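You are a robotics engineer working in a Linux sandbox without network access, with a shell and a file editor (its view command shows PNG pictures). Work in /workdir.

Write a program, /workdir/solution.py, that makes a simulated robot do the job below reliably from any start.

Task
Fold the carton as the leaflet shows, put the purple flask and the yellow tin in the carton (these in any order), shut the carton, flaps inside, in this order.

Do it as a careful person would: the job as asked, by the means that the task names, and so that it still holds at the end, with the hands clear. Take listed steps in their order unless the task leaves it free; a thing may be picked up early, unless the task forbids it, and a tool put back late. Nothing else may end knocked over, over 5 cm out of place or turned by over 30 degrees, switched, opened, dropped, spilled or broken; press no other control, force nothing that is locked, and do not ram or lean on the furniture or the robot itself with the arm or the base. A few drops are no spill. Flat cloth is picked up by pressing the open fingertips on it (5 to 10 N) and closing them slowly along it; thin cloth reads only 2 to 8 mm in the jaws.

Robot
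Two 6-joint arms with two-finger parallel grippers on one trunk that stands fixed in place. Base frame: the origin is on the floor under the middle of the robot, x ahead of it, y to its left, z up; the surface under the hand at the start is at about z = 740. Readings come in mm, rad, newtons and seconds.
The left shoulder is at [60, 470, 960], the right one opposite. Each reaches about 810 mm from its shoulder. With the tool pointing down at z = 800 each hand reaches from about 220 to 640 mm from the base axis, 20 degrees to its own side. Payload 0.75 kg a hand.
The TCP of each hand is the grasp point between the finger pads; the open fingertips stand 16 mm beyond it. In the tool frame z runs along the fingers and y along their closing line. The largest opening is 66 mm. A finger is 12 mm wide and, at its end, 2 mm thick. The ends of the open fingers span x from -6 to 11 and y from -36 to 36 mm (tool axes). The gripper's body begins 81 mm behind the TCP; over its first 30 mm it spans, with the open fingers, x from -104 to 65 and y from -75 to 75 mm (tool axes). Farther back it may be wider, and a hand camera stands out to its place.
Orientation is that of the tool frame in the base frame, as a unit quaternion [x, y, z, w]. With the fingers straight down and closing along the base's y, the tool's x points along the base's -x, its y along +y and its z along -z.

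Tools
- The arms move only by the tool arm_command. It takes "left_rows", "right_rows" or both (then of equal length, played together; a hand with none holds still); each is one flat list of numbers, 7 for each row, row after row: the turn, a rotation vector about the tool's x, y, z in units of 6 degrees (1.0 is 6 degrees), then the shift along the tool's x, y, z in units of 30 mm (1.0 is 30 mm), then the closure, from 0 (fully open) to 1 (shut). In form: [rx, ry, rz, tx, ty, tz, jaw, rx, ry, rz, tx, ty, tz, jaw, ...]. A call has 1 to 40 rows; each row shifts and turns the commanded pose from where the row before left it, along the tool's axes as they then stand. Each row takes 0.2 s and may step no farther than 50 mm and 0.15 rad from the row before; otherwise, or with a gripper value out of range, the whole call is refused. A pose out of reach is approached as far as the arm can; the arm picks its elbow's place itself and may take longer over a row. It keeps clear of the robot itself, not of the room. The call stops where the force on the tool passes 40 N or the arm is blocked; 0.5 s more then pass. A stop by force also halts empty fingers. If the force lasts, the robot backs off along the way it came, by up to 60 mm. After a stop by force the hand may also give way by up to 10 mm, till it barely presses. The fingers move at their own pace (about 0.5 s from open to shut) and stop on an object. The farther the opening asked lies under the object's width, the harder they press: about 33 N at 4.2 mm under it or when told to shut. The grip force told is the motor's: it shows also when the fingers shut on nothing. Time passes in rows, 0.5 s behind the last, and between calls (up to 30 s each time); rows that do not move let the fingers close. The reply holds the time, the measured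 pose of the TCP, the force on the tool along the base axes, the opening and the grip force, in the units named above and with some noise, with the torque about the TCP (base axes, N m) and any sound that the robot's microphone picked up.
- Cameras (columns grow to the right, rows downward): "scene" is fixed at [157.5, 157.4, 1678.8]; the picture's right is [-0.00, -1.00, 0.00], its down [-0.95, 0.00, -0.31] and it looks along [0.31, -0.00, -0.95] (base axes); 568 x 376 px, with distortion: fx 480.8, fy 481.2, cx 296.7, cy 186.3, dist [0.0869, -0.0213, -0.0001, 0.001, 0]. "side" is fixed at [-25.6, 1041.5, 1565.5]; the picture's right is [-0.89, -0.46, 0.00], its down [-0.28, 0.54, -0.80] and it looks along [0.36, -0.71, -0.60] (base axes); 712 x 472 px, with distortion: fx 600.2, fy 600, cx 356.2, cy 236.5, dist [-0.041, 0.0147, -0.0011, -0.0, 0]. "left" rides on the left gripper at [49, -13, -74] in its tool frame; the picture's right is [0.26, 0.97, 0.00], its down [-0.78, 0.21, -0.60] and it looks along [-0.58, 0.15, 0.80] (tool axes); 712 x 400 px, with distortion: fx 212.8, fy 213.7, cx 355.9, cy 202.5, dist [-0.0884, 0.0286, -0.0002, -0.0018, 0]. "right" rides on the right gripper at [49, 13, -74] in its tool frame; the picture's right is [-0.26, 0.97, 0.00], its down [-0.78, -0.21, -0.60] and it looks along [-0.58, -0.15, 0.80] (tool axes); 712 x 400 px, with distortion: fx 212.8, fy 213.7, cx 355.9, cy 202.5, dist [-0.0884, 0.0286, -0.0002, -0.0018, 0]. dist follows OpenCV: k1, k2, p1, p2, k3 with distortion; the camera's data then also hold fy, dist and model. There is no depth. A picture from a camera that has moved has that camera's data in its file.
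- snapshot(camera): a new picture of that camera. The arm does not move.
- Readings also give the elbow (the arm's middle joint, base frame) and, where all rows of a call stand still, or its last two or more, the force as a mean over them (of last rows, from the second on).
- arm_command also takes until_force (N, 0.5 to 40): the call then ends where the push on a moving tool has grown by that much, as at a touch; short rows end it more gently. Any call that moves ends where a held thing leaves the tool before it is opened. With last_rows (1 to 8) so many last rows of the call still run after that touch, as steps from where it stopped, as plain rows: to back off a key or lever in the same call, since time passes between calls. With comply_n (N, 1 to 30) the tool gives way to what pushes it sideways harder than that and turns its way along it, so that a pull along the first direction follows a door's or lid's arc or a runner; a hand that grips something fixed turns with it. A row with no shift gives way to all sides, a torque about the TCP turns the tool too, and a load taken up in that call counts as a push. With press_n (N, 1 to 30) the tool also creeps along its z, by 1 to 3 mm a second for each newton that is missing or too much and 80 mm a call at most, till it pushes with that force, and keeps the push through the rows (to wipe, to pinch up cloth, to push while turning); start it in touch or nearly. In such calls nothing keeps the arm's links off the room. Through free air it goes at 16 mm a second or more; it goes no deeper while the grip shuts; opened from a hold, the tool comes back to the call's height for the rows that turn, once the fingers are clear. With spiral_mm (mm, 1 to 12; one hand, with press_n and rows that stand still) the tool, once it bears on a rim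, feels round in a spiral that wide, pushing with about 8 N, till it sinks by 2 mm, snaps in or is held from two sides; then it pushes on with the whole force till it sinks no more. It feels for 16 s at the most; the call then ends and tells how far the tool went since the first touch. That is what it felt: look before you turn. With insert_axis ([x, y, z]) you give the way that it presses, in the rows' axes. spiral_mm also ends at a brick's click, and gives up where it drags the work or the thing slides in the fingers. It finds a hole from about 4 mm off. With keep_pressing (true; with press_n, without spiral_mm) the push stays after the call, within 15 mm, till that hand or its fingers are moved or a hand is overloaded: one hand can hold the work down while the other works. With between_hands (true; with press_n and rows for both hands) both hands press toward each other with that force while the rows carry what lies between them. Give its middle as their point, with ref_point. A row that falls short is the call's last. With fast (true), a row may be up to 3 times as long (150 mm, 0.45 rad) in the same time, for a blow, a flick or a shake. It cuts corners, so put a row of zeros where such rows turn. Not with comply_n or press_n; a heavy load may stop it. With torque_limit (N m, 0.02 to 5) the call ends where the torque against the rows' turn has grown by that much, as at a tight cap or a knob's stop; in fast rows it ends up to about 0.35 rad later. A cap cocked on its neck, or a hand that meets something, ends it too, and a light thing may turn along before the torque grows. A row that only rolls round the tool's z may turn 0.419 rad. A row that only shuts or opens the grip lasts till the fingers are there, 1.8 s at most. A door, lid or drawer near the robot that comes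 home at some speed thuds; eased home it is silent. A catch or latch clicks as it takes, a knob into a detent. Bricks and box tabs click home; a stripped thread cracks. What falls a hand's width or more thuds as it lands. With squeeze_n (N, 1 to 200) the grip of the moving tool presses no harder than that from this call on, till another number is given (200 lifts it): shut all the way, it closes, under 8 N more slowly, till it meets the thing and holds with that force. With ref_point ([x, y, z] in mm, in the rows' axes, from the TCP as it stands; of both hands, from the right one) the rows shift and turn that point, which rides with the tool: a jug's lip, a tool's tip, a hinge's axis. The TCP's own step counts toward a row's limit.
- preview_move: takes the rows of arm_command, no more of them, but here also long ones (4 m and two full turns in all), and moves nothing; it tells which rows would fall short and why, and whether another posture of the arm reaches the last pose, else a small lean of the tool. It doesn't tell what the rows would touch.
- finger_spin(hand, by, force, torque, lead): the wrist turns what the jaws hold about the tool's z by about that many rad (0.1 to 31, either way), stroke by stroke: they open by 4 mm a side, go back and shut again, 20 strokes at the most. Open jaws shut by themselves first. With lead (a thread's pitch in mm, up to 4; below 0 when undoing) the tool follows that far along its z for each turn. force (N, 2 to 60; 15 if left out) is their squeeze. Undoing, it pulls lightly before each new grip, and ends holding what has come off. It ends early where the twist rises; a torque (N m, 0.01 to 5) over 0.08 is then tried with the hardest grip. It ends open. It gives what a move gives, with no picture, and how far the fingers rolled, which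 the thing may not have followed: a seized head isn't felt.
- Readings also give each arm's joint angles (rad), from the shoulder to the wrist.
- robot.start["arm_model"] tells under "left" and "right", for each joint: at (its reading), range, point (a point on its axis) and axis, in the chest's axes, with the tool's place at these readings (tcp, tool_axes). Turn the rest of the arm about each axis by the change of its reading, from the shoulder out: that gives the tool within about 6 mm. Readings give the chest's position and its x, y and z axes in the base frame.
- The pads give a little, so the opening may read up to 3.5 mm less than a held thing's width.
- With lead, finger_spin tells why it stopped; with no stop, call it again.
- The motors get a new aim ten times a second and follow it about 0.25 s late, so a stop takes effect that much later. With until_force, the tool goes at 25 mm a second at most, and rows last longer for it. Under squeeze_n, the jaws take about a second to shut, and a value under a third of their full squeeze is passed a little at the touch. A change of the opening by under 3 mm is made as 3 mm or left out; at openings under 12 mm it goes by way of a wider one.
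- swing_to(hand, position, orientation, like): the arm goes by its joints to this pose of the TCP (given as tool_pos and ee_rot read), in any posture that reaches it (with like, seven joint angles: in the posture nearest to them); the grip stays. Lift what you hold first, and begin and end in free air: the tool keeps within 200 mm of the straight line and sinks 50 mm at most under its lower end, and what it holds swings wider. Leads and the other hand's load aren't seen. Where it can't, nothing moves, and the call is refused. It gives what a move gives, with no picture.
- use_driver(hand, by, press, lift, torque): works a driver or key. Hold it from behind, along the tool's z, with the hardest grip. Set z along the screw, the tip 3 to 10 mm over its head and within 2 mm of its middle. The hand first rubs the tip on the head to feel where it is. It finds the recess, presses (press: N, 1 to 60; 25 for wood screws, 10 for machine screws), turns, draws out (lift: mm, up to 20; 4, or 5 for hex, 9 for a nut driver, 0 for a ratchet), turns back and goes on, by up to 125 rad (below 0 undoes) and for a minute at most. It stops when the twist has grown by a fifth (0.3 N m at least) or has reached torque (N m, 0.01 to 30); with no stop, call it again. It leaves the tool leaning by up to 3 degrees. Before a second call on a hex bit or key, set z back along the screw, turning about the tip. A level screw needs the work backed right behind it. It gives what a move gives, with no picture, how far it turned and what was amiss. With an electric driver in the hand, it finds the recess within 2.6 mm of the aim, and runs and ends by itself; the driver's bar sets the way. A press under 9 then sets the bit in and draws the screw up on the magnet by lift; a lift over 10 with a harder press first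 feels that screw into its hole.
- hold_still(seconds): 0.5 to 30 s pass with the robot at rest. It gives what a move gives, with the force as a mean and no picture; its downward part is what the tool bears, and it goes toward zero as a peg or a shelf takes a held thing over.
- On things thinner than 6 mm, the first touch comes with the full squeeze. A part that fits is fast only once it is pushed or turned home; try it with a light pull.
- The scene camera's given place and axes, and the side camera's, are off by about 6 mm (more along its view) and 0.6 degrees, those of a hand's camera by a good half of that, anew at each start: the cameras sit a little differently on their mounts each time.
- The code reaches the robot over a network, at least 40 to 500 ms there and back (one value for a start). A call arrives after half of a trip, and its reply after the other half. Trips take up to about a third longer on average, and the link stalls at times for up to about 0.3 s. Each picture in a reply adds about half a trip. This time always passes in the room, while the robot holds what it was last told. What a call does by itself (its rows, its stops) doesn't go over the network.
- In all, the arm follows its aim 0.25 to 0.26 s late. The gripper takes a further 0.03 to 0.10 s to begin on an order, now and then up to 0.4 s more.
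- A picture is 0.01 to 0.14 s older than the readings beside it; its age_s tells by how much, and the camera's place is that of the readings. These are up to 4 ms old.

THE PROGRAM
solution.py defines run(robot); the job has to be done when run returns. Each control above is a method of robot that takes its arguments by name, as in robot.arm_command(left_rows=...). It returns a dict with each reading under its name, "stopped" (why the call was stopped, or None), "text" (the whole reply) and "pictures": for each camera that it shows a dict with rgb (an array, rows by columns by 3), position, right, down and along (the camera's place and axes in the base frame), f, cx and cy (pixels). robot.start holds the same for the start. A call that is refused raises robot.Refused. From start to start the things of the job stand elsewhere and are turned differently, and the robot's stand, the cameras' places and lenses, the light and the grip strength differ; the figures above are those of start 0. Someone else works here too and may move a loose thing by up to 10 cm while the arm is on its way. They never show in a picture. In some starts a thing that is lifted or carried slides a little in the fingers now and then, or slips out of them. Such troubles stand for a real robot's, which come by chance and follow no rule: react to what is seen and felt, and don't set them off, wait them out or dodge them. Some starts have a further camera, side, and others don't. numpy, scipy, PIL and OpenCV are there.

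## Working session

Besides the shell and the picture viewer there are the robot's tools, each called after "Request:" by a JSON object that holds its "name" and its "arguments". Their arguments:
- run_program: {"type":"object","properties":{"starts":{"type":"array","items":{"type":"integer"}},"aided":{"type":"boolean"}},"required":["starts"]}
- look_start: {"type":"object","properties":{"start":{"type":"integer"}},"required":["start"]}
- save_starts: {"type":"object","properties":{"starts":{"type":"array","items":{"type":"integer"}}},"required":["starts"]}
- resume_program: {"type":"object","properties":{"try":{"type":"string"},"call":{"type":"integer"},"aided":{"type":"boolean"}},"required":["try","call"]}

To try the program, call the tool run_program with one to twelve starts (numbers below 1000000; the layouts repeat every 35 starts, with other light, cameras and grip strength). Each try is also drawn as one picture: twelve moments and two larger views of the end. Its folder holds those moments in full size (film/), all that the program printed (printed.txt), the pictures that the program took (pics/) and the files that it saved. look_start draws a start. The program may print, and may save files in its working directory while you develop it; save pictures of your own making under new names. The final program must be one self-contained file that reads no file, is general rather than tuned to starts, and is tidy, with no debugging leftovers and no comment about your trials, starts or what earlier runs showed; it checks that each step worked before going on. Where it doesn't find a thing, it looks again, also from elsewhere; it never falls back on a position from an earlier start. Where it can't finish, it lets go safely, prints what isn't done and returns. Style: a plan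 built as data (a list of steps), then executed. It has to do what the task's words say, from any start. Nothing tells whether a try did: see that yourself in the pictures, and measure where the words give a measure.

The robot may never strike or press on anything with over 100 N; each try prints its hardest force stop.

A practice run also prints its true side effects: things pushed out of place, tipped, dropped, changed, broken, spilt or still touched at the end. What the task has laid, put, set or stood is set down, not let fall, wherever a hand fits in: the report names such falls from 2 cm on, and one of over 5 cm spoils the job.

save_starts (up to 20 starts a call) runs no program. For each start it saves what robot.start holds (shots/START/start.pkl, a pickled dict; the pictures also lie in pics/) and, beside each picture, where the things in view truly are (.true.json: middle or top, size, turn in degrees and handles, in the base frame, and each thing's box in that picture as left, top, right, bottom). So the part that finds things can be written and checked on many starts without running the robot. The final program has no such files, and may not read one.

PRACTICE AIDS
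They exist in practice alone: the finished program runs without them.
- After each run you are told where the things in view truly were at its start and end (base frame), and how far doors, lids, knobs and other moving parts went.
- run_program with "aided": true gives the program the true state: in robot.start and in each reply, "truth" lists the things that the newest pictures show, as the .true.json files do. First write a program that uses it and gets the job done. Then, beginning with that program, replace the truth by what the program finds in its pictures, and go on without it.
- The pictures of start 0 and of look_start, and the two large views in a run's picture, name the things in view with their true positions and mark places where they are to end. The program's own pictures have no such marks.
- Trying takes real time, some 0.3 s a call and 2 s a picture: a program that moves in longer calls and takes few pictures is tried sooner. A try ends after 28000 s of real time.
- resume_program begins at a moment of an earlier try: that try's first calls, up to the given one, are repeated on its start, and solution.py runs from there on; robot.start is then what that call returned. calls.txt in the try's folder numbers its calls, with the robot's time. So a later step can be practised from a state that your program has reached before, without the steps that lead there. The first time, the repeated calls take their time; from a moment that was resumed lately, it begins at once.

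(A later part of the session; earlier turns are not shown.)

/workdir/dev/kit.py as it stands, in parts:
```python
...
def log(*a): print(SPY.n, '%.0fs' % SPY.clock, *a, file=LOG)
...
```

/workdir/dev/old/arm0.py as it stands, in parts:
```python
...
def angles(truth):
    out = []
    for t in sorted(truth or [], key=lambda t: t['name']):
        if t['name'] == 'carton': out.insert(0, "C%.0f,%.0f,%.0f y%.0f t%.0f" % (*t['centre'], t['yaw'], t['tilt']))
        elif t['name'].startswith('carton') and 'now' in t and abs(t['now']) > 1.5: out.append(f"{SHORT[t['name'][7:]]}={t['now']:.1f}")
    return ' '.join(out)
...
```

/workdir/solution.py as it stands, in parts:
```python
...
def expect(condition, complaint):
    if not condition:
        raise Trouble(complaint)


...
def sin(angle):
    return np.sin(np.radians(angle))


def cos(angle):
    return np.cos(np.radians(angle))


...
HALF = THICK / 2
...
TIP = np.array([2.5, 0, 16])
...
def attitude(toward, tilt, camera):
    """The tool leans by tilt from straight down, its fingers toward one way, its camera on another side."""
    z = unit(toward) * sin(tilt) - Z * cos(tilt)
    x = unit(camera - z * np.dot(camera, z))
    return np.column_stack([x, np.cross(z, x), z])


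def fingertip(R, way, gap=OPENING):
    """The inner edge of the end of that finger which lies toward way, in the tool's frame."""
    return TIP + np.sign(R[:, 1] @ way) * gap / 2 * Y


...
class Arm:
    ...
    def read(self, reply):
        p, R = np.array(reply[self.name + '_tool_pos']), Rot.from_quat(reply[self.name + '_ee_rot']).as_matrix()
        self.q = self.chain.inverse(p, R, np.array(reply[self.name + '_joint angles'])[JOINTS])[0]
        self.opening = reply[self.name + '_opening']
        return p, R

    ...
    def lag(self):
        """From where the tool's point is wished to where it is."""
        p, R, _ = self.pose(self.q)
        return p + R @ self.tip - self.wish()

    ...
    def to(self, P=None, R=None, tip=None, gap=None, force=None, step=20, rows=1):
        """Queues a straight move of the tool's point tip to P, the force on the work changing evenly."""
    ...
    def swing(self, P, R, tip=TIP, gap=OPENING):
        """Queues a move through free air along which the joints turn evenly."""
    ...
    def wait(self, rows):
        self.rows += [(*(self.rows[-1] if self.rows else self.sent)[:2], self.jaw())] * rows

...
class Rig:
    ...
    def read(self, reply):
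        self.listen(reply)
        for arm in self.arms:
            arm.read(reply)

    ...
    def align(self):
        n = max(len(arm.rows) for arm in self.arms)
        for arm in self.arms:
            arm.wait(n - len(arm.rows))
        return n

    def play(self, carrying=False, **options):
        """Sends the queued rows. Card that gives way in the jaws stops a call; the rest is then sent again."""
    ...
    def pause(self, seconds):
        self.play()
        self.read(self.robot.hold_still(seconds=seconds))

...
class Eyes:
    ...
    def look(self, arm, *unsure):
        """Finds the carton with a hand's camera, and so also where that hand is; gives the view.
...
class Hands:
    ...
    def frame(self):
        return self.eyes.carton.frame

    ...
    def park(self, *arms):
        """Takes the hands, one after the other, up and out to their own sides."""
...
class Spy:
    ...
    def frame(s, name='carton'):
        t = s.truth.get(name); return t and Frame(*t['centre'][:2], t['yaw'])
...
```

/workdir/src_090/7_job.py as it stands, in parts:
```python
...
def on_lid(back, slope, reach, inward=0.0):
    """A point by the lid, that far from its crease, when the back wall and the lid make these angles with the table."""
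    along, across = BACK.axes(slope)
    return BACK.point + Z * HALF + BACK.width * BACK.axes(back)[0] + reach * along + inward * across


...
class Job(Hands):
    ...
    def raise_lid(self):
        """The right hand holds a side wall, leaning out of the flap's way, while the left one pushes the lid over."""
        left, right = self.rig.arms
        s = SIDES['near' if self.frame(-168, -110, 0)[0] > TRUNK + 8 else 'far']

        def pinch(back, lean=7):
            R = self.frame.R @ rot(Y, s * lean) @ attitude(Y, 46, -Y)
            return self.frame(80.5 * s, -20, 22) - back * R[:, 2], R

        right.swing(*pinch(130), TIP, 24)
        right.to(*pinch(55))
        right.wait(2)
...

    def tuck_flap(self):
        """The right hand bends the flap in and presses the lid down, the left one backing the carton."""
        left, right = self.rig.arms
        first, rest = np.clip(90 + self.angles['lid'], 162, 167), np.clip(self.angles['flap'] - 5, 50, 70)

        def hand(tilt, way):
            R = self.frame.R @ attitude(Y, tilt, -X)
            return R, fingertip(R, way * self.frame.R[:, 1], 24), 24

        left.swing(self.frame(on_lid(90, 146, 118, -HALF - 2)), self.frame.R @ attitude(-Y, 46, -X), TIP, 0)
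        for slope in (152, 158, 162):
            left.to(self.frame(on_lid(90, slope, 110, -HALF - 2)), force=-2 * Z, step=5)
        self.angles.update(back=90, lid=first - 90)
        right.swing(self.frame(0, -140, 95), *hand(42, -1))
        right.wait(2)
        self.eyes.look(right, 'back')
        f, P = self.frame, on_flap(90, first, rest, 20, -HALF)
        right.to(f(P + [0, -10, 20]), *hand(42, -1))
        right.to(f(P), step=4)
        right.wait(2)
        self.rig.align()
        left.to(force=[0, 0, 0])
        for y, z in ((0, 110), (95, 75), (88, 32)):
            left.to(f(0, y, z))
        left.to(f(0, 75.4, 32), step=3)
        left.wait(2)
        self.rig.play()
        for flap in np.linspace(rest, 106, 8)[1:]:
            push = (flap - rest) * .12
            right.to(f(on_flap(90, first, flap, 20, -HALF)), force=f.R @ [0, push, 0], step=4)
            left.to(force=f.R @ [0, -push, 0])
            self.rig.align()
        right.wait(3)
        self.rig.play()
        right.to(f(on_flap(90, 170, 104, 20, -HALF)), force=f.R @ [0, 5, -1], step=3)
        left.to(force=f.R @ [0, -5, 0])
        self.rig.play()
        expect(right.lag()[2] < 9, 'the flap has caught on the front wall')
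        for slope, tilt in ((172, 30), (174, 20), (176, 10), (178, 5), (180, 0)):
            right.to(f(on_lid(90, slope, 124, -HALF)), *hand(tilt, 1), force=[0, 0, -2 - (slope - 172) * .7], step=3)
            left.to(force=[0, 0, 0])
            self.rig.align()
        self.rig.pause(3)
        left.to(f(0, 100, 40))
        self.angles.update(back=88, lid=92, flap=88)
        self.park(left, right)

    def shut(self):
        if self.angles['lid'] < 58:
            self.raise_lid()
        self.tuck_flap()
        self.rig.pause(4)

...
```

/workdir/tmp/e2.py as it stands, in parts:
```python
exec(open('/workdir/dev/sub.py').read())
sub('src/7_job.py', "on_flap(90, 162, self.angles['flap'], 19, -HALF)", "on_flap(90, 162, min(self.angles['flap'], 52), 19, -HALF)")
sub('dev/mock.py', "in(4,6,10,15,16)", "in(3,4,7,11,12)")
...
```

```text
truly, parts that move: carton right back ear turns from 90 (shut) to 0 (open) degrees: 0 at the start, -13.3 to 149.2 on the way, 89.2 at the end; carton back wall turns from 90 (shut) to 0 (open) degrees: -0 at the start, -0.5 to 90.7 on the way, 86.7 at the end; carton right lid wing turns from 90 (shut) to 0 (open) degrees: 0 at the start, 0 to 172 on the way, 98.7 at the end; carton lid turns from 90 (shut) to 0 (open) degrees: 0 at the start, -0.3 to 93.5 on the way, 93.5 at the end; carton right side turns from 90 (shut) to 0 (open) degrees: 0 at the start, 0 to 140.6 on the way, 89.1 at the end; carton lid flap turns from 90 (shut) to 0 (open) degrees: 0 at the start, 0 to 93.6 on the way, 85.6 at the end; carton left back ear turns from 90 (shut) to 0 (open) degrees: 0 at the start, -16.7 to 152.8 on the way, 89.2 at the end; carton left lid wing turns from 90 (shut) to 0 (open) degrees: 0 at the start, 0 to 162.2 on the way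, 93.6 at the end
Trouble with "shut the carton, flaps inside": the flap has caught on the front wall
Trouble with "shut the carton, flaps inside": the flap has caught on the front wall
ok to 18
END carton=375,-47,741,2,0 pflask=406,-45,756,5,0 ytin=348,-14,756,39,0 fbear=89 back=87 fwing=99 lid=94 fside=89 flap=86 nbear=89 nwing=94 ffear=90 nside=89 front=89 top=91 inner=88 nfear=90

start 52: the program ran to its end; ended at 1222 s after 383 calls; force stops 0; side effects: none; picture: runs/090_start52/film.png
truly, at the start (base frame, mm): carton middle [344.0, 109.0, 741.0], turned 33.0 degrees; purple flask middle [543.0, 219.0, 753.0], turned -83.0 degrees; carton inside top [343.0, 110.0, 743.0], turned 33.0 degrees; yellow tin middle [527.0, -5.0, 753.0], turned -14.0 degrees; carton left front ear middle [312.0, -25.0, 741.0], turned to 0.0 degrees (shut 90.0, open 0.0); carton inner wall middle [420.0, -6.0, 741.0], turned to 0.0 degrees (shut 90.0, open 0.0); carton wall top middle [408.0, 12.0, 741.0], turned to 0.0 degrees (shut 90.0, open 0.0); carton front wall middle [395.0, 31.0, 741.0], turned to -0.0 degrees (shut 90.0, open 0.0); carton right back ear middle [377.0, 241.0, 741.0], turned to 0.0 degrees (shut 90.0, open 0.0); carton right lid wing middle [319.0, 312.0, 741.0], turned to 0.0 degrees (shut 90.0, open 0.0); carton left side middle [260.0, 54.0, 741.0], turned to 0.0 degrees (shut 90.0, open 0.0); carton right side middle [428.0, 164.0, 741.0], turned to 0.0 degrees (shut 90.0, open 0.0); battery cell middle [400.0, -222.0, 752.0], turned -90.0 degrees; large gear middle [275.0, -215.0, 752.0], turned 90.0 degrees; carton right front ear middle [480.0, 85.0, 741.0], turned to 0.0 degrees (shut 90.0, open 0.0); carton back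 wall middle [293.0, 187.0, 741.0], turned to -0.0 degrees (shut 90.0, open 0.0)
truly, at the end (base frame, mm): carton middle [353.0, -26.0, 741.0], turned 0.0 degrees; purple flask middle [383.0, -30.0, 756.0], turned 179.0 degrees; carton inside top [353.0, -24.0, 743.0], turned 0.0 degrees; yellow tin middle [318.0, 2.0, 756.0], turned 29.0 degrees; speed knob middle [275.0, -525.0, 750.0], turned 90.0 degrees; turntable base middle [439.0, -445.0, 764.0], turned -90.0 degrees; brass pinion middle [275.0, -360.0, 750.0], turned 90.0 degrees; orange roller middle [372.0, -290.0, 755.0], turned -180.0 degrees; blue gear middle [275.0, -295.0, 750.0], turned 90.0 degrees; orange roller middle [426.0, -290.0, 755.0], turned 0.0 degrees; turntable platter middle [440.0, -680.0, 756.0], turned 90.0 degrees; orange roller middle [484.0, -290.0, 755.0], turned -180.0 degrees; battery cell middle [400.0, -222.0, 752.0], turned -90.0 degrees; parts board middle [455.0, -250.0, 743.0], turned -90.0 degrees; large gear middle [275.0, -215.0, 752.0], turned 90.0 degrees; orange roller middle [540.0, -290.0, 755.0], turned -180.0 degrees
truly, parts that move: carton left front ear turns from 90 (shut) to 0 (open) degrees: 0 at the start, -22.6 to 153.2 on the way, 89.5 at the end; carton inner wall turns from 90 (shut) to 0 (open) degrees: 0 at the start, -1.1 to 109.6 on the way, 97.4 at the end; carton wall top turns from 90 (shut) to 0 (open) degrees: 0 at the start, -0.1 to 112.2 on the way, 81.4 at the end; carton front wall turns from 90 (shut) to 0 (open) degrees: -0 at the start, -0.1 to 91.2 on the way, 89.3 at the end; carton right back ear turns from 90 (shut) to 0 (open) degrees: 0 at the start, -19.2 to 160.2 on the way, 89.2 at the end; carton right lid wing turns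 from 90 (shut) to 0 (open) degrees: 0 at the start, 0 to 172 on the way, 100.5 at the end; carton left side turns from 90 (shut) to 0 (open) degrees: 0 at the start, 0 to 144.1 on the way, 88.9 at the end; carton right side turns from 90 (shut) to 0 (open) degrees: 0 at the start, 0 to 142.9 on the way, 88.9 at the end
Trouble with "put the purple flask in the carton": the left hand cannot reach [582. 225. 870.]
ok to 18
END carton=353,-26,741,0,0 pflask=383,-30,756,179,0 ytin=318,2,756,29,0 nfear=90 inner=97 top=81 front=89 fbear=89 fwing=100 nside=89 fside=89 ffear=90 back=87 flap=86 lid=93 nbear=89 nwing=96

start 53: the program ran to its end; ended at 1458 s after 469 calls; force stops 1, the hardest at 40 N; side effects: none; picture: runs/090_start53/film.png
truly, at the start (base frame, mm): carton middle [346.0, -118.0, 741.0], turned 5.0 degrees; purple flask middle [494.0, 132.0, 753.0], turned 109.0 degrees; carton inside top [346.0, -117.0, 743.0], turned 5.0 degrees; yellow tin middle [538.0, -21.0, 753.0], turned 82.0 degrees; carton left side middle [246.0, -127.0, 741.0], turned to 0.0 degrees (shut 90.0, open 0.0); carton left lid wing middle [240.0, 57.0, 741.0], turned to 0.0 degrees (shut 90.0, open 0.0); carton lid flap middle [325.0, 146.0, 741.0], turned to 0.0 degrees (shut 90.0, open 0.0); carton left front ear middle [254.0, -220.0, 741.0], turned to 0.0 degrees (shut 90.0, open 0.0); carton lid middle [331.0, 62.0, 741.0], turned to 0.0 degrees (shut 90.0, open 0.0); carton left back ear middle [239.0, -34.0, 741.0], turned to 0.0 degrees (shut 90.0, open 0.0); carton front wall middle [354.0, -211.0, 741.0], turned to -0.0 degrees (shut 90.0, open 0.0); carton back wall middle [339.0, -25.0, 741.0], turned to -0.0 degrees (shut 90.0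, open 0.0); carton wall top middle [356.0, -234.0, 741.0], turned to 0.0 degrees (shut 90.0, open 0.0); carton inner wall middle [358.0, -255.0, 741.0], turned to 0.0 degrees (shut 90.0, open 0.0); carton right lid wing middle [422.0, 72.0, 741.0], turned to 0.0 degrees (shut 90.0, open 0.0); carton right side middle [447.0, -110.0, 741.0], turned to 0.0 degrees (shut 90.0, open 0.0)
truly, at the end (base frame, mm): carton middle [365.0, -81.0, 741.0], turned 10.0 degrees; purple flask middle [394.0, -64.0, 756.0], turned 7.0 degrees; carton inside top [364.0, -79.0, 743.0], turned 10.0 degrees; yellow tin middle [337.0, -39.0, 756.0], turned 106.0 degrees; orange roller middle [322.0, -390.0, 755.0], turned 180.0 degrees; orange roller middle [376.0, -390.0, 755.0], turned 0.0 degrees; turntable base middle [389.0, -545.0, 764.0], turned -90.0 degrees; orange roller middle [434.0, -390.0, 755.0], turned 180.0 degrees; brass pinion middle [225.0, -460.0, 750.0], turned 90.0 degrees; battery cell middle [350.0, -322.0, 752.0], turned -90.0 degrees; blue gear middle [225.0, -395.0, 750.0], turned 90.0 degrees; parts board middle [405.0, -350.0, 743.0], turned -90.0 degrees; orange roller middle [490.0, -390.0, 755.0], turned 180.0 degrees; purple t-shirt middle [384.0, 659.0, 758.0], its own corners (two of the hem, then the upper outer ends) [[167.0, 773.0, 742.0], [217.0, 477.0, 742.0], [482.0, 414.0, 743.0], [499.0, 803.0, 748.0]], the middle of its top edge [551.0, 667.0, 747.0], 34% lying open; battery cell middle [460.0, -322.0, 752.0], turned -90.0 degrees; large gear middle [225.0, -315.0, 752.0], turned 90.0 degrees
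truly, parts that move: carton left side turns from 90 (shut) to 0 (open) degrees: 0 at the start, 0 to 142 on the way, 89.9 at the end; carton left lid wing turns from 90 (shut) to 0 (open) degrees: 0 at the start, 0 to 162.6 on the way, 92.3 at the end; carton lid flap turns from 90 (shut) to 0 (open) degrees: 0 at the start, 0 to 96.5 on the way, 18 at the end; carton left front ear turns from 90 (shut) to 0 (open) degrees: 0 at the start, -16.9 to 147 on the way, 89.5 at the end; carton lid turns from 90 (shut) to 0 (open) degrees: 0 at the start, -0.6 to 92.2 on the way, 54.5 at the end; carton left back ear turns from 90 (shut) to 0 (open) degrees: 0 at the start, -16.9 to 153.8 on the way, 88.9 at the end; carton front wall turns from 90 (shut) to 0 (open) degrees: -0 at the start, -0.2 to 91.7 on the way, 89.2 at the end; carton back wall turns from 90 (shut) to 0 (open) degrees: -0 at the start, -0.4 to 90.7 on the way, 51.4 at the end
Trouble with "raise the front wall and roll it over the ears": a move was cut short: stopped in row 12 (right hand): the force on the tool passed its limit at 40 N (the readings are from after the stop); the commanded pose is now the measured one
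Trouble with "shut the carton, flaps inside": the lid rests at 0 degrees, the near wing rests at 0 degrees
Trouble with "shut the carton, flaps inside": the lid rests at 0 degrees, the near wing rests at 0 degrees
Trouble with "shut the carton, flaps inside": the lid rests at 0 degrees, the near wing rests at 0 degrees
Trouble with "shut the carton, flaps inside": the lid rests at 0 degrees, the near wing rests at 0 degrees
Trouble with "shut the carton, flaps inside": the lid rests at 0 degrees, the near wing rests at 0 degrees
FAILED 17 shut the carton, flaps inside
END carton=365,-81,741,10,0 pflask=394,-64,756,7,0 ytin=337,-39,756,106,0 nside=90 nwing=92 flap=18 nfear=90 lid=54 nbear=89 front=89 back=51 top=90 inner=89 fwing=87 fside=89 fbear=89 ffear=90

start 40: the program ran to its end; ended at 1236 s after 385 calls; force stops 1, the hardest at 40 N; side effects: none; picture: runs/090_start40/film.png
truly, at the start (base frame, mm): carton middle [318.0, -2.0, 741.0], turned -12.0 degrees; purple flask middle [543.0, 77.0, 753.0], turned -21.0 degrees; carton inside top [318.0, -1.0, 743.0], turned -12.0 degrees; yellow tin middle [474.0, -191.0, 753.0], turned 83.0 degrees; battery cell middle [400.0, -322.0, 752.0], turned -90.0 degrees; battery cell middle [510.0, -322.0, 752.0], turned -90.0 degrees; parts board middle [455.0, -350.0, 743.0], turned -90.0 degrees; orange roller middle [426.0, -390.0, 755.0], turned 0.0 degrees; orange roller middle [484.0, -390.0, 755.0], turned 180.0 degrees; carton back wall middle [337.0, 89.0, 741.0], turned to -0.0 degrees (shut 90.0, open 0.0); orange roller middle [372.0, -390.0, 755.0], turned 180.0 degrees; carton lid middle [356.0, 175.0, 741.0], turned to 0.0 degrees (shut 90.0, open 0.0); carton right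 front ear middle [396.0, -115.0, 741.0], turned to 0.0 degrees (shut 90.0, open 0.0); carton left back ear middle [239.0, 109.0, 741.0], turned to 0.0 degrees (shut 90.0, open 0.0); orange roller middle [540.0, -390.0, 755.0], turned 180.0 degrees; carton left lid wing middle [267.0, 197.0, 741.0], turned to 0.0 degrees (shut 90.0, open 0.0)
truly, at the end (base frame, mm): carton middle [344.0, -30.0, 741.0], turned -1.0 degrees; purple flask middle [376.0, -34.0, 756.0], turned 0.0 degrees; carton inside top [344.0, -29.0, 743.0], turned -1.0 degrees; yellow tin middle [320.0, -6.0, 756.0], turned 79.0 degrees; brass pinion middle [275.0, -460.0, 750.0], turned 90.0 degrees; orange roller middle [372.0, -390.0, 755.0], turned 180.0 degrees; blue gear middle [275.0, -395.0, 750.0], turned 90.0 degrees; orange roller middle [426.0, -390.0, 755.0], turned 0.0 degrees; turntable base middle [439.0, -545.0, 764.0], turned -90.0 degrees; battery cell middle [400.0, -322.0, 752.0], turned -90.0 degrees; orange roller middle [484.0, -390.0, 755.0], turned 180.0 degrees; large gear middle [275.0, -315.0, 752.0], turned 90.0 degrees; speed knob middle [275.0, -625.0, 750.0], turned 90.0 degrees; parts board middle [455.0, -350.0, 743.0], turned -90.0 degrees; purple t-shirt middle [434.0, 659.0, 758.0], its own corners (two of the hem, then the upper outer ends) [[217.0, 773.0, 742.0], [267.0, 477.0, 742.0], [532.0, 414.0, 743.0], [549.0, 803.0, 748.0]], the middle of its top edge [601.0, 667.0, 747.0], 34% lying open; orange roller middle [540.0, -390.0, 755.0], turned 180.0 degrees
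truly, parts that move: carton back wall turns from 90 (shut) to 0 (open) degrees: -0 at the start, -0.4 to 90.7 on the way, 89.3 at the end; carton lid turns from 90 (shut) to 0 (open) degrees: 0 at the start, -0.6 to 91.4 on the way, 91.4 at the end; carton right front ear turns from 90 (shut) to 0 (open) degrees: 0 at the start, -18 to 148 on the way, 89.5 at the end; carton left back ear turns from 90 (shut) to 0 (open) degrees: 0 at the start, -17 to 154.2 on the way, 89.4 at the end; carton left lid wing turns from 90 (shut) to 0 (open) degrees: 0 at the start, 0 to 166.2 on the way, 97.3 at the end; carton right back ear turns from 90 (shut) to 0 (open) degrees: 0 at the start, -18 to 154.3 on the way, 89.4 at the end; carton left side turns from 90 (shut) to 0 (open) degrees: 0 at the start, 0 to 142 on the way, 88.9 at the end; carton right lid wing turns from 90 (shut) to 0 (open) degrees: 0 at the start, 0 to 172 on the way, 101.2 at the end
Trouble with "raise the front wall and roll it over the ears": a move was cut short: stopped in row 11 (right hand): the force on the tool passed its limit at 40 N (the readings are from after the stop); the commanded pose is now the measured one
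Trouble with "put the purple flask in the carton": the right hand cannot reach [548.  63. 753.]
ok to 18
END carton=344,-30,741,-1,0 pflask=376,-34,756,0,0 ytin=320,-6,756,79,0 back=89 lid=91 ffear=90 nbear=89 nwing=97 fbear=89 nside=89 fwing=101 fside=89 flap=88 front=89 top=84 inner=95 nfear=90

start 48: the program ran to its end; ended at 1079 s after 352 calls; force stops 0; side effects: none; picture: runs/090_start48/film.png
truly, at the start (base frame, mm): carton middle [298.0, -48.0, 741.0], turned 6.0 degrees; purple flask middle [490.0, 155.0, 753.0], turned 147.0 degrees; carton inside top [298.0, -46.0, 743.0], turned 6.0 degrees; yellow tin middle [498.0, -147.0, 753.0], turned -19.0 degrees; carton inner wall middle [312.0, -185.0, 741.0], turned to 0.0 degrees (shut 90.0, open 0.0); carton wall top middle [310.0, -163.0, 741.0], turned to 0.0 degrees (shut 90.0, open 0.0); carton right front ear middle [407.0, -132.0, 741.0], turned to 0.0 degrees (shut 90.0, open 0.0); carton front wall middle [307.0, -141.0, 741.0], turned to -0.0 degrees (shut 90.0, open 0.0); carton right side middle [398.0, -38.0, 741.0], turned to 0.0 degrees (shut 90.0, open 0.0); carton left front ear middle [208.0, -152.0, 741.0], turned to 0.0 degrees (shut 90.0, open 0.0); battery cell middle [351.0, -372.0, 752.0], turned -90.0 degrees; battery cell middle [461.0, -372.0, 752.0], turned -90.0 degrees; carton back wall middle [289.0, 45.0, 741.0], turned to -0.0 degrees (shut 90.0, open 0.0); carton left side middle [198.0, -58.0, 741.0], turned to 0.0 degrees (shut 90.0, open 0.0); carton lid middle [280.0, 132.0, 741.0], turned to 0.0 degrees (shut 90.0, open 0.0); parts board middle [405.0, -400.0, 743.0], turned -90.0 degrees
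truly, at the end (base frame, mm): carton middle [359.0, -44.0, 741.0], turned 0.0 degrees; purple flask middle [391.0, -46.0, 756.0], turned 179.0 degrees; carton inside top [359.0, -43.0, 743.0], turned 0.0 degrees; yellow tin middle [324.0, -19.0, 756.0], turned -22.0 degrees; orange roller middle [322.0, -440.0, 755.0], turned -180.0 degrees; orange roller middle [376.0, -440.0, 755.0], turned 0.0 degrees; battery cell middle [351.0, -372.0, 752.0], turned -90.0 degrees; orange roller middle [434.0, -440.0, 755.0], turned -180.0 degrees; brass pinion middle [225.0, -510.0, 750.0], turned 90.0 degrees; blue gear middle [225.0, -445.0, 750.0], turned 90.0 degrees; parts board middle [405.0, -400.0, 743.0], turned -90.0 degrees; purple t-shirt middle [384.0, 609.0, 758.0], its own corners (two of the hem, then the upper outer ends) [[167.0, 724.0, 742.0], [217.0, 427.0, 742.0], [482.0, 364.0, 743.0], [499.0, 753.0, 748.0]], the middle of its top edge [551.0, 617.0, 747.0], 34% lying open; turntable base middle [389.0, -595.0, 764.0], turned -90.0 degrees; large gear middle [225.0, -365.0, 752.0], turned 90.0 degrees; orange roller middle [490.0, -440.0, 755.0], turned -180.0 degrees; battery cell middle [461.0, -372.0, 752.0], turned -90.0 degrees
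truly, parts that move: carton inner wall turns from 90 (shut) to 0 (open) degrees: 0 at the start, -1.1 to 109.5 on the way, 96.6 at the end; carton wall top turns from 90 (shut) to 0 (open) degrees: 0 at the start, -0.1 to 109.3 on the way, 82.5 at the end; carton right front ear turns from 90 (shut) to 0 (open) degrees: 0 at the start, -19.7 to 146.4 on the way, 89.5 at the end; carton front wall turns from 90 (shut) to 0 (open) degrees: -0 at the start, -0.1 to 91.3 on the way, 89.3 at the end; carton right side turns from 90 (shut) to 0 (open) degrees: 0 at the start, 0 to 143.1 on the way, 89 at the end; carton left front ear turns from 90 (shut) to 0 (open) degrees: 0 at the start, -14.7 to 154.4 on the way, 89.5 at the end; carton back wall turns from 90 (shut) to 0 (open) degrees: -0 at the start, -0.5 to 90.8 on the way, 86.9 at the end; carton left side turns from 90 (shut) to 0 (open) degrees: 0 at the start, 0 to 141.2 on the way, 89 at the end
ok to 18
END carton=359,-44,741,0,0 pflask=391,-46,756,179,0 ytin=324,-19,756,-22,0 inner=97 top=82 ffear=90 front=89 fside=89 nfear=90 back=87 nside=89 lid=94 fbear=90 nbear=90 fwing=101 nwing=98 flap=85

start 49: the program ran to its end; ended at 1517 s after 434 calls; force stops 0; side effects: none; picture: runs/090_start49/film.png
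truly, at the start (base frame, mm): carton middle [372.0, 118.0, 741.0], turned 24.0 degrees; purple flask middle [557.0, 236.0, 753.0], turned 168.0 degrees; carton inside top [371.0, 119.0, 743.0], turned 24.0 degrees; yellow tin middle [585.0, 15.0, 753.0], turned 10.0 degrees; carton left front ear middle [318.0, -9.0, 741.0], turned to 0.0 degrees (shut 90.0, open 0.0); carton inner wall middle [428.0, -8.0, 741.0], turned to 0.0 degrees (shut 90.0, open 0.0); carton wall top middle [419.0, 12.0, 741.0], turned to 0.0 degrees (shut 90.0, open 0.0); battery cell middle [400.0, -222.0, 752.0], turned -90.0 degrees; carton front wall middle [410.0, 32.0, 741.0], turned to -0.0 degrees (shut 90.0, open 0.0); large gear middle [275.0, -215.0, 752.0], turned 90.0 degrees; carton left side middle [280.0, 77.0, 741.0], turned to 0.0 degrees (shut 90.0, open 0.0); carton right back ear middle [426.0, 243.0, 741.0], turned to 0.0 degrees (shut 90.0, open 0.0); carton back wall middle [334.0, 203.0, 741.0], turned to -0.0 degrees (shut 90.0, open 0.0); orange roller middle [372.0, -290.0, 755.0], turned 180.0 degrees; carton right lid wing middle [381.0, 322.0, 741.0], turned to 0.0 degrees (shut 90.0, open 0.0); parts board middle [455.0, -250.0, 743.0], turned -90.0 degrees
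truly, at the end (base frame, mm): carton middle [361.0, -40.0, 741.0], turned 0.0 degrees; purple flask middle [391.0, -43.0, 756.0], turned 179.0 degrees; carton inside top [361.0, -38.0, 743.0], turned 0.0 degrees; yellow tin middle [326.0, -2.0, 756.0], turned -39.0 degrees; speed knob middle [275.0, -525.0, 750.0], turned 90.0 degrees; turntable base middle [439.0, -445.0, 764.0], turned -90.0 degrees; brass pinion middle [275.0, -360.0, 750.0], turned 90.0 degrees; orange roller middle [372.0, -290.0, 755.0], turned 180.0 degrees; blue gear middle [275.0, -295.0, 750.0], turned 90.0 degrees; orange roller middle [426.0, -290.0, 755.0], turned 0.0 degrees; turntable platter middle [440.0, -680.0, 756.0], turned 90.0 degrees; orange roller middle [484.0, -290.0, 755.0], turned 180.0 degrees; battery cell middle [400.0, -222.0, 752.0], turned -90.0 degrees; parts board middle [455.0, -250.0, 743.0], turned -90.0 degrees; large gear middle [275.0, -215.0, 752.0], turned 90.0 degrees; orange roller middle [540.0, -290.0, 755.0], turned 180.0 degrees
truly, parts that move: carton left front ear turns from 90 (shut) to 0 (open) degrees: 0 at the start, -9.5 to 151.9 on the way, 89.5 at the end; carton inner wall turns from 90 (shut) to 0 (open) degrees: 0 at the start, -1 to 102.1 on the way, 96.8 at the end; carton wall top turns from 90 (shut) to 0 (open) degrees: 0 at the start, -0.2 to 107.4 on the way, 82 at the end; carton front wall turns from 90 (shut) to 0 (open) degrees: -0 at the start, -0.1 to 91.4 on the way, 89.3 at the end; carton left side turns from 90 (shut) to 0 (open) degrees: 0 at the start, 0 to 138.8 on the way, 89.6 at the end; carton right back ear turns from 90 (shut) to 0 (open) degrees: 0 at the start, -16.6 to 152.2 on the way, 89.3 at the end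; carton back wall turns from 90 (shut) to 0 (open) degrees: -0 at the start, -0.4 to 90.7 on the way, 87.3 at the end; carton right lid wing turns from 90 (shut) to 0 (open) degrees: 0 at the start, 0 to 172 on the way, 101 at the end
Trouble with "raise the front wall and roll it over the ears": the front rests at 54 degrees
ok to 18
END carton=361,-40,741,0,0 pflask=391,-43,756,179,0 ytin=326,-2,756,-39,0 nfear=90 inner=97 top=82 front=89 nside=90 fbear=89 back=87 fwing=101 flap=84 lid=95 fside=90 nbear=90 nwing=99 ffear=90

start 54: the program ran to its end; ended at 1189 s after 384 calls; force stops 0; side effects: none; picture: runs/090_start54/film.png
truly, at the start (base frame, mm): carton middle [371.0, 47.0, 741.0], turned 10.0 degrees; purple flask middle [555.0, 123.0, 753.0], turned 90.0 degrees; carton inside top [371.0, 48.0, 743.0], turned 10.0 degrees; yellow tin middle [558.0, -57.0, 753.0], turned 170.0 degrees; carton inner wall middle [395.0, -89.0, 741.0], turned to 0.0 degrees (shut 90.0, open 0.0); carton left front ear middle [289.0, -64.0, 741.0], turned to 0.0 degrees (shut 90.0, open 0.0); carton wall top middle [391.0, -67.0, 741.0], turned to 0.0 degrees (shut 90.0, open 0.0); carton front wall middle [387.0, -45.0, 741.0], turned to -0.0 degrees (shut 90.0, open 0.0); carton lid middle [340.0, 225.0, 741.0], turned to 0.0 degrees (shut 90.0, open 0.0); carton back wall middle [355.0, 138.0, 741.0], turned to -0.0 degrees (shut 90.0, open 0.0); carton right lid wing middle [430.0, 243.0, 741.0], turned to 0.0 degrees (shut 90.0, open 0.0); carton right back ear middle [454.0, 155.0, 741.0], turned to 0.0 degrees (shut 90.0, open 0.0); large gear middle [275.0, -265.0, 752.0], turned 90.0 degrees; battery cell middle [400.0, -272.0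, 752.0], turned -90.0 degrees; carton lid flap middle [326.0, 307.0, 741.0], turned to 0.0 degrees (shut 90.0, open 0.0); carton left lid wing middle [250.0, 212.0, 741.0], turned to 0.0 degrees (shut 90.0, open 0.0)
truly, at the end (base frame, mm): carton middle [360.0, -42.0, 741.0], turned 2.0 degrees; purple flask middle [391.0, -37.0, 756.0], turned -1.0 degrees; carton inside top [360.0, -41.0, 743.0], turned 2.0 degrees; brass pinion middle [275.0, -410.0, 750.0], turned 90.0 degrees; turntable base middle [439.0, -495.0, 764.0], turned -90.0 degrees; speed knob middle [275.0, -575.0, 750.0], turned 90.0 degrees; orange roller middle [372.0, -340.0, 755.0], turned 180.0 degrees; blue gear middle [275.0, -345.0, 750.0], turned 90.0 degrees; orange roller middle [426.0, -340.0, 755.0], turned 0.0 degrees; orange roller middle [484.0, -340.0, 755.0], turned 180.0 degrees; battery cell middle [400.0, -272.0, 752.0], turned -90.0 degrees; large gear middle [275.0, -265.0, 752.0], turned 90.0 degrees; parts board middle [455.0, -300.0, 743.0], turned -90.0 degrees; orange roller middle [540.0, -340.0, 755.0], turned 180.0 degrees; purple t-shirt middle [434.0, 709.0, 758.0], its own corners (two of the hem, then the upper outer ends) [[217.0, 823.0, 742.0], [267.0, 527.0, 742.0], [532.0, 464.0, 743.0], [549.0, 853.0, 748.0]], the middle of its top edge [601.0, 717.0, 747.0], 34% lying open; battery cell middle [510.0, -272.0, 752.0], turned -90.0 degrees
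truly, parts that move: carton inner wall turns from 90 (shut) to 0 (open) degrees: 0 at the start, -0.9 to 99.9 on the way, 94.9 at the end; carton left front ear turns from 90 (shut) to 0 (open) degrees: 0 at the start, -16.9 to 162.7 on the way, 89.5 at the end; carton wall top turns from 90 (shut) to 0 (open) degrees: 0 at the start, -0.1 to 116.9 on the way, 84 at the end; carton front wall turns from 90 (shut) to 0 (open) degrees: -0 at the start, -0.1 to 91.7 on the way, 89.2 at the end; carton lid turns from 90 (shut) to 0 (open) degrees: 0 at the start, -0.3 to 91.5 on the way, 91.5 at the end; carton back wall turns from 90 (shut) to 0 (open) degrees: -0 at the start, -0.5 to 90.7 on the way, 86.5 at the end; carton right lid wing turns from 90 (shut) to 0 (open) degrees: 0 at the start, 0 to 172 on the way, 101 at the end; carton right back ear turns from 90 (shut) to 0 (open) degrees: 0 at the start, -14.7 to 159.1 on the way, 90.5 at the end
ok to 18
END carton=360,-42,741,2,0 pflask=391,-37,756,-1,0 ytin=332,-13,756,-162,0 inner=95 nfear=90 top=84 front=89 lid=92 back=86 fwing=101 fbear=90 flap=87 nwing=97 nbear=89 fside=89 nside=89 ffear=90
```

```bash
cd /workdir; f(){ awk '/STEP 17/,/END/' runs/090_start$1/log.txt | grep -v "spot\|wing [0-9]" | sed 's/pflask=[^ ]* //; s/ytin=[^ ]* //; s/ tw(.*//; s/o0.0\/0 //; s/ [fn]*[fb]ear=[0-9]*//g' | cut -c1-160 | sed -n "$2"; }; f 53 2,34p; echo; grep "measure flap" runs/090_start53/log.txt | head -1;  f 51 2,16p
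```

```text
343 1070s   r(84 -60 59) e(-1 -0 -1) F(0 0 -0) o23.9/24   
344 1070s   look right (361.2 -23.4 -0.2) err(2.2 -7.4 -1.2) 75/0
345 1073s   r(80 -21 22) e(-1 -1 0) F(1 2 -1) o23.9/24   
346 1077s   l(-1 282 21) e(-1 -3 1) F(-0 4 3) r(80 -21 22) e(-0 -1 -0) F(-1 -1 -4) o1.9/0  carton=356,-16,747,1,4 fside=88 
348 1087s   l(-0 -27 113) e(-0 -4 3) F(-1 3 0)  lid=56 back=91 
349 1091s   held ytin=329,8,764,111,4
350 1093s   r(80 -21 23) e(-1 -1 1) F(-1 -0 0) o1.9/0  carton=357,-16,742,2,0 lid=54 
351 1095s   r(79 -21 23) e(-1 -1 1) F(0 0 -0) o23.9/24   
352 1101s   l(-0 -31 77) e(-0 -1 1) F(1 -1 -3) r(-1 -140 95) e(-1 -0 0) F(1 2 -1) o23.9/24  lid=70 
353 1101s   look right (358.3 -28.3 0.1) err(1.3 -11.3 -1.9) 111/0
354 1108s   l(1 74 32) e(1 -1 -0) F(-2 3 3) r(-0 -75 72) e(-0 0 -0) F(0 -0 -1) o23.9/24  carton=357,-20,741,2,0 flap=65 lid=69 
355 1111s   l(7 80 31) e(7 4 -1) F(-2 -10 0) r(10 -68 66) e(10 -9 4) F(3 23 -12) o22.0/24  carton=365,-18,746,3,3 flap=62 lid=81 back=85 PEAK36
356 1113s   l(8 80 31) e(8 5 -1) F(-2 -10 -2) r(9 -73 43) e(9 -12 -0) F(3 22 -11) o22.0/24  carton=366,-15,741,3,0 flap=51 lid=87 
357 1116s   l(5 78 31) e(5 3 -1) F(-1 -3 -1) r(0 -51 45) e(0 -1 4) F(1 1 -10) o23.6/24  carton=362,-17,741,2,0 nwing=93 flap=3 lid=92 front=89 top=83 fwing=99 
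358 1120s   held back=86 top=90 inner=90
359 1128s    carton=357,-10,741,3,0 
360 1133s   held 
361 1137s   r(-2 -20 136) e(-2 0 1) F(0 -1 0) o65.7/66  flap=21 lid=54 
362 1137s   look right (361.8 -19.1 1.3) err(4.8 -9.1 -1.7) 96/18
362 1137s   measure lid 0.0 true 54
362 1137s   measure flap 70.5 true 21
362 1137s   >> Trouble with "shut the carton, flaps inside": the lid rests at 0 degrees, the near wing rests at 0 degrees
365 1141s   r(-5 -29 137) e(1 1 -1) F(-1 -2 1) o65.7/66   
368 1144s   look scene (356.7 -21.6 0.8) err(-0.3 -11.6 -2.2) 651/6
369 1150s   r(86 -59 59) e(1 0 -1) F(-2 -2 1) o23.6/24  back=51 
370 1150s   look right (359.1 -17.2 1.7) err(2.1 -7.2 -1.3) 80/2
371 1153s   r(81 -18 21) e(1 2 -1) F(-4 -5 4) o23.6/24   
372 1157s   l(-1 286 19) e(-1 1 -1) F(0 -2 -1) r(81 -18 21) e(1 2 -1) F(-5 -7 -1) o1.9/0  carton=356,-9,748,2,5 
374 1166s   l(-5 -28 126) e(-5 -5 16) F(6 -7 -11)  carton=361,-29,742,10,0 lid=64 back=73 fwing=96 PEAK31
375 1171s   held lid=62 back=79 fwing=94
376 1173s   r(83 -20 21) e(2 -0 -1) F(-2 -1 1) o1.9/0  carton=359,-13,741,3,0 lid=66 
377 1174s   r(82 -19 22) e(1 1 -0) F(-3 -4 3) o23.9/24   
378 1180s   l(-1 -29 75) e(-1 0 -2) F(0 1 -1) r(1 -140 94) e(0 -0 -1) F(-2 -2 2) o23.9/24  lid=78 back=84 

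306 940s   measure flap 51.0 true 55
324 1001s   r(85 -57 62) e(-0 3 2) F(-2 -3 2) o24.1/24   
325 1001s   look right (362.4 -35.3 1.7) err(-1.6 -3.3 -0.3) 87/7
326 1004s   r(80 -17 24) e(-1 3 2) F(-2 -4 2) o24.1/24   
327 1008s   l(-1 287 19) e(-1 2 -1) F(0 -2 -1) r(81 -16 24) e(1 4 2) F(-4 -6 -2) o1.8/0  carton=362,-32,747,2,4 
329 1017s   l(1 -23 115) e(1 1 6) F(2 -5 -6)  back=91 lid=54 
330 1022s   held carton=362,-35,745,3,3
331 1024s   r(80 -18 24) e(-0 2 2) F(-0 -1 -0) o1.8/0  carton=363,-35,742,3,0 
332 1025s   r(80 -18 24) e(-1 2 2) F(-0 -1 -1) o23.8/24   
333 1031s   l(-0 -29 75) e(-0 1 -2) F(-1 3 1) r(-1 -138 95) e(-1 2 0) F(-1 -3 2) o23.8/24  lid=71 flap=45 
334 1031s   look right (361.2 -40.4 2.1) err(-1.8 -4.4 -0.9) 89/0
335 1039s   l(1 77 31) e(1 2 -1) F(-1 -1 -0) r(1 -72 74) e(1 3 2) F(-1 -3 1) o24.1/24  carton=363,-37,741,3,0 flap=58 
336 1041s   l(2 77 32) e(2 2 -1) F(-1 -8 1) r(7 -61 68) e(7 -2 6) F(-0 12 -5) o24.8/24  carton=364,-40,741,2,0 back=85 lid=82 flap=79 
337 1043s   l(4 79 31) e(4 4 -1) F(-1 -9 -2) r(10 -59 67) e(10 2 24) F(6 19 -24) o23.8/24  carton=366,-38,741,2,0 front=89 top=89 inner=90 PEAK36
337 1043s   >> Trouble with "shut the carton, flaps inside": the flap has caught on the front wall
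340 1047s   l(8 82 30) e(4 3 -1) F(-2 -1 0) o9.0/10 r(13 -64 65) e(3 -4 -2) F(0 5 -1) o32.0/34  carton=369,-38,742,2,1 flap=57 PEAK31
```

```bash
cd /workdir; python3 - <<'E'
s=open('src/7_job.py').read()
a=s.index("    def tuck_flap(self):");b=s.index("    def shut(self):")
s=s[:a]+'''    def tuck_flap(self):
        """One finger of the right hand holds the lid down, the other pushes the flap in; the left hand backs the carton."""
        left, right = self.rig.arms
        first, rest, gap = np.clip(90 + self.angles['lid'], 162, 165), np.clip(self.angles['flap'], 45, 70), 64

        def straddle(slope, ahead, depth, over=0):
            """The outer fingertip is that far ahead of the flap's crease and that far below the lid."""
            R = self.frame.R @ attitude(Y, math.degrees(math.asin(depth / gap)) + slope - 180, -X)
            P = self.frame(on_lid(90, slope, 138 + ahead, depth - HALF)) + over * Z
            return P, R, fingertip(R, -self.frame.R[:, 1], gap), gap

        def push(force, *pose):
            right.to(*straddle(*pose), force=self.frame.R @ [0, force, -1], step=4)
            left.to(force=self.frame.R @ [0, -force, 0])
            self.rig.align()

        left.swing(self.frame(on_lid(90, 146, 118, -HALF - 2)), self.frame.R @ attitude(-Y, 46, -X), TIP, 0)
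        for slope, reach in ((151, 110), (155, 90), (158, 64)):
            left.to(self.frame(on_lid(90, slope, reach, -HALF - 2)), force=-2 * Z, step=6)
        self.angles.update(back=90, lid=first - 93)
        right.swing(self.frame(0, -120, 120), self.frame.R @ attitude(Y, 30, -X), TIP, gap)
        right.wait(2)
        self.eyes.look(right, 'back')
        f = self.frame
        right.to(*straddle(first, 31, 22, 40))
        right.to(*straddle(first, 31, 22), force=-Z, step=6)
        right.wait(2)
        self.rig.align()
        left.to(force=[0, 0, 0])
        for y, z in ((50, 85), (95, 70), (88, 32)):
            left.to(f(0, y, z))
        left.to(f(0, 75.4, 32), step=3)
        left.wait(2)
        self.rig.play()
        for flap in range(44, 109, 8):
            push(max(flap - rest, 0) * .09, first, 30 * cos(flap) + HALF, min(33 * sin(flap + 8), 32 - (first - 162) * 1.5))
        right.wait(3)
        self.rig.play()
        expect(right.lag() @ f.R[:, 1] > -8, 'the flap does not bend in')
        for slope, depth in ((165, 28), (168, 22), (171, 15), (174, 9)):
            push(4, slope, 2 - depth / 3, depth)
        right.wait(2)
        self.rig.play()
        expect(right.lag()[2] < 7, 'the flap has caught on the front wall')
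        push(0, 175, 48, 7)
        for slope, force in ((177, 4), (179, 6), (180, 8)):
            right.to(*straddle(slope, 48, 4), force=-force * Z, step=3)
        self.rig.pause(3)
        left.to(f(0, 100, 40))
        self.angles.update(back=88, lid=92, flap=88)
        self.park(left, right)

'''+s[b:]
open('src/7_job.py','w').write(s)
E
dev/b.sh; python3 dev/mock.py 5 1 13; grep "STEP 17" runs/090_start53/log.txt; cat > tmp/one.py <<'E'
TRIES = 1
E
dev/b.sh 99 False "('090',17)" tmp/one.py;  sed -i 's/> TRUNK + 8 else/> TRUNK + 888 else/' solution.py
```

```text
5 1107s C1(318,-2) yR12(538,-172) C3(310,-44) C4(370,-44) C7(290,-16) C11(362,-20) yR12(335,7) pR48(486,-20) pR24(392,-30) | 4:platform r=11 8:jump r=-31 11:hands=15 12:hands=9 17:hands=16
1 1099s C1(316,5) pL24(522,300) C3(310,44) C4(370,48) C7(286,40) C11(362,-20) yR12(335,7) pL18(392,-14) | 4:platform l=11 8:jump r=-32 11:hands=15 12:hands=9 17:hands=16
13 1107s C1(298,-48) pL12(530,164) yR12(538,-220) C3(306,-48) C4(370,-68) C7(290,-64) C11(358,-32) yR12(331,-5) pL18(388,-26) | 4:hands=17 4:platform r=11 11:hands=16 12:hands=10 17:platform r=8 17:hands=16
342 1066s STEP 17 shut the carton, flaps inside
```

Request:
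{"name": "resume_program", "arguments": {"try": "090_start53", "call": 342, "aided": true}}

```text
start 53: the program ran to its end; ended at 1125 s after 16 calls; force stops 1, the hardest at 40 N; side effects: none; picture: runs/091_start53/film.png
truly, at the start (base frame, mm): carton middle [346.0, -118.0, 741.0], turned 5.0 degrees; purple flask middle [494.0, 132.0, 753.0], turned 109.0 degrees; carton inside top [346.0, -117.0, 743.0], turned 5.0 degrees; yellow tin middle [538.0, -21.0, 753.0], turned 82.0 degrees; carton left side middle [246.0, -127.0, 741.0], turned to 0.0 degrees (shut 90.0, open 0.0); carton left lid wing middle [240.0, 57.0, 741.0], turned to 0.0 degrees (shut 90.0, open 0.0); carton lid flap middle [325.0, 146.0, 741.0], turned to 0.0 degrees (shut 90.0, open 0.0); carton left front ear middle [254.0, -220.0, 741.0], turned to 0.0 degrees (shut 90.0, open 0.0); carton lid middle [331.0, 62.0, 741.0], turned to 0.0 degrees (shut 90.0, open 0.0); carton left back ear middle [239.0, -34.0, 741.0], turned to 0.0 degrees (shut 90.0, open 0.0); carton front wall middle [354.0, -211.0, 741.0], turned to -0.0 degrees (shut 90.0, open 0.0); carton back wall middle [339.0, -25.0, 741.0], turned to -0.0 degrees (shut 90.0, open 0.0); carton wall top middle [356.0, -234.0, 741.0], turned to 0.0 degrees (shut 90.0, open 0.0); carton inner wall middle [358.0, -255.0, 741.0], turned to 0.0 degrees (shut 90.0, open 0.0); carton right lid wing middle [422.0, 72.0, 741.0], turned to 0.0 degrees (shut 90.0, open 0.0); carton right side middle [447.0, -110.0, 741.0], turned to 0.0 degrees (shut 90.0, open 0.0)
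truly, at the end (base frame, mm): carton middle [357.0, -29.0, 741.0], turned 1.0 degrees; purple flask middle [388.0, -22.0, 756.0], turned 2.0 degrees; carton inside top [357.0, -27.0, 743.0], turned 1.0 degrees; yellow tin middle [330.0, -1.0, 756.0], turned 111.0 degrees; orange roller middle [322.0, -390.0, 755.0], turned 180.0 degrees; orange roller middle [376.0, -390.0, 755.0], turned 0.0 degrees; turntable base middle [389.0, -545.0, 764.0], turned -90.0 degrees; orange roller middle [434.0, -390.0, 755.0], turned 180.0 degrees; brass pinion middle [225.0, -460.0, 750.0], turned 90.0 degrees; battery cell middle [350.0, -322.0, 752.0], turned -90.0 degrees; blue gear middle [225.0, -395.0, 750.0], turned 90.0 degrees; parts board middle [405.0, -350.0, 743.0], turned -90.0 degrees; orange roller middle [490.0, -390.0, 755.0], turned 180.0 degrees; purple t-shirt middle [384.0, 659.0, 758.0], its own corners (two of the hem, then the upper outer ends) [[167.0, 773.0, 742.0], [217.0, 477.0, 742.0], [482.0, 414.0, 743.0], [499.0, 803.0, 748.0]], the middle of its top edge [551.0, 667.0, 747.0], 34% lying open; battery cell middle [460.0, -322.0, 752.0], turned -90.0 degrees; large gear middle [225.0, -315.0, 752.0], turned 90.0 degrees
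truly, parts that move: carton left side turns from 90 (shut) to 0 (open) degrees: 0 at the start, 0 to 142 on the way, 90.3 at the end; carton left lid wing turns from 90 (shut) to 0 (open) degrees: 0 at the start, 0 to 162.6 on the way, 94.8 at the end; carton lid flap turns from 90 (shut) to 0 (open) degrees: 0 at the start, 0 to 122.6 on the way, 122.6 at the end; carton left front ear turns from 90 (shut) to 0 (open) degrees: 0 at the start, -16.9 to 147 on the way, 89.5 at the end; carton lid turns from 90 (shut) to 0 (open) degrees: 0 at the start, -0.6 to 72.9 on the way, 72.9 at the end; carton left back ear turns from 90 (shut) to 0 (open) degrees: 0 at the start, -16.9 to 153.8 on the way, 89.9 at the end; carton front wall turns from 90 (shut) to 0 (open) degrees: -0 at the start, -0.2 to 91.7 on the way, 89.2 at the end; carton back wall turns from 90 (shut) to 0 (open) degrees: -0 at the start, -0.4 to 90.7 on the way, 86.4 at the end
Trouble with "shut the carton, flaps inside": the flap has caught on the front wall
FAILED 17 shut the carton, flaps inside
END carton=357,-29,741,1,0 pflask=388,-22,756,2,0 ytin=330,-1,756,111,0 nside=90 nwing=95 flap=123 nfear=90 lid=73 nbear=90 front=89 back=86 top=83 inner=96 fwing=100 fside=89 fbear=90 ffear=90
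```

```bash
cd /workdir; cat > dev/lg.sh <<'E'
#!/bin/bash
# lg.sh RUNDIR STEP [sed range]
awk "/STEP $2 /{p=1;next} /STEP /{p=0} p" /workdir/runs/$1*/log.txt | grep -v "spot\|wing [0-9]" | sed 's/pflask=[^ ]* //; s/ytin=[^ ]* //; s/ tw(.*//; s/o0.0\/0 //; s/ [fn]*[fb]ear=[0-9]*//g; s/ (the readings.*//; s/ [0-9]*s  */ /' | cut -c1-160 | sed -n "${3:-p}"
E
chmod +x dev/lg.sh; dev/lg.sh 091 17 '9,$p'
```

```text
352 l(1 14 71) e(1 -2 5) F(1 -1 -4) r(-2 -122 120) e(-2 -2 -0) F(1 2 -1) o63.8/64  carton=357,-15,741,1,0 lid=63 
353 look right (359.8 -25.7 -0.0) err(2.8 -10.7 -1.0) 108/0
354 l(0 74 34) e(0 -1 2) F(-0 1 -0) r(-1 -94 70) e(-1 -1 -2) F(-1 -1 3) o63.8/64  carton=357,-18,741,1,0 lid=73 
355 l(0 71 35) e(0 -5 3) F(-1 0 2) r(0 -55 56) e(0 3 3) F(-1 2 -1) o64.2/64  carton=357,-22,741,1,0 flap=117 lid=70 back=88 
356 l(-0 71 35) e(-0 -5 3) F(-0 -0 0) r(1 -55 60) e(1 8 14) F(1 3 -12) o65.0/64  flap=123 lid=73 
356 >> Trouble with "shut the carton, flaps inside": the flap has caught on the front wall
356 >> FAILED 17 shut the carton, flaps inside
357 carton=357,-29,741,1,0 
358 >> END carton=357,-29,741,1,0 nside=90 nwing=95 flap=123 lid=73 front=89 back=86 top=83 inner=96 fwing=100 fside=89
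```

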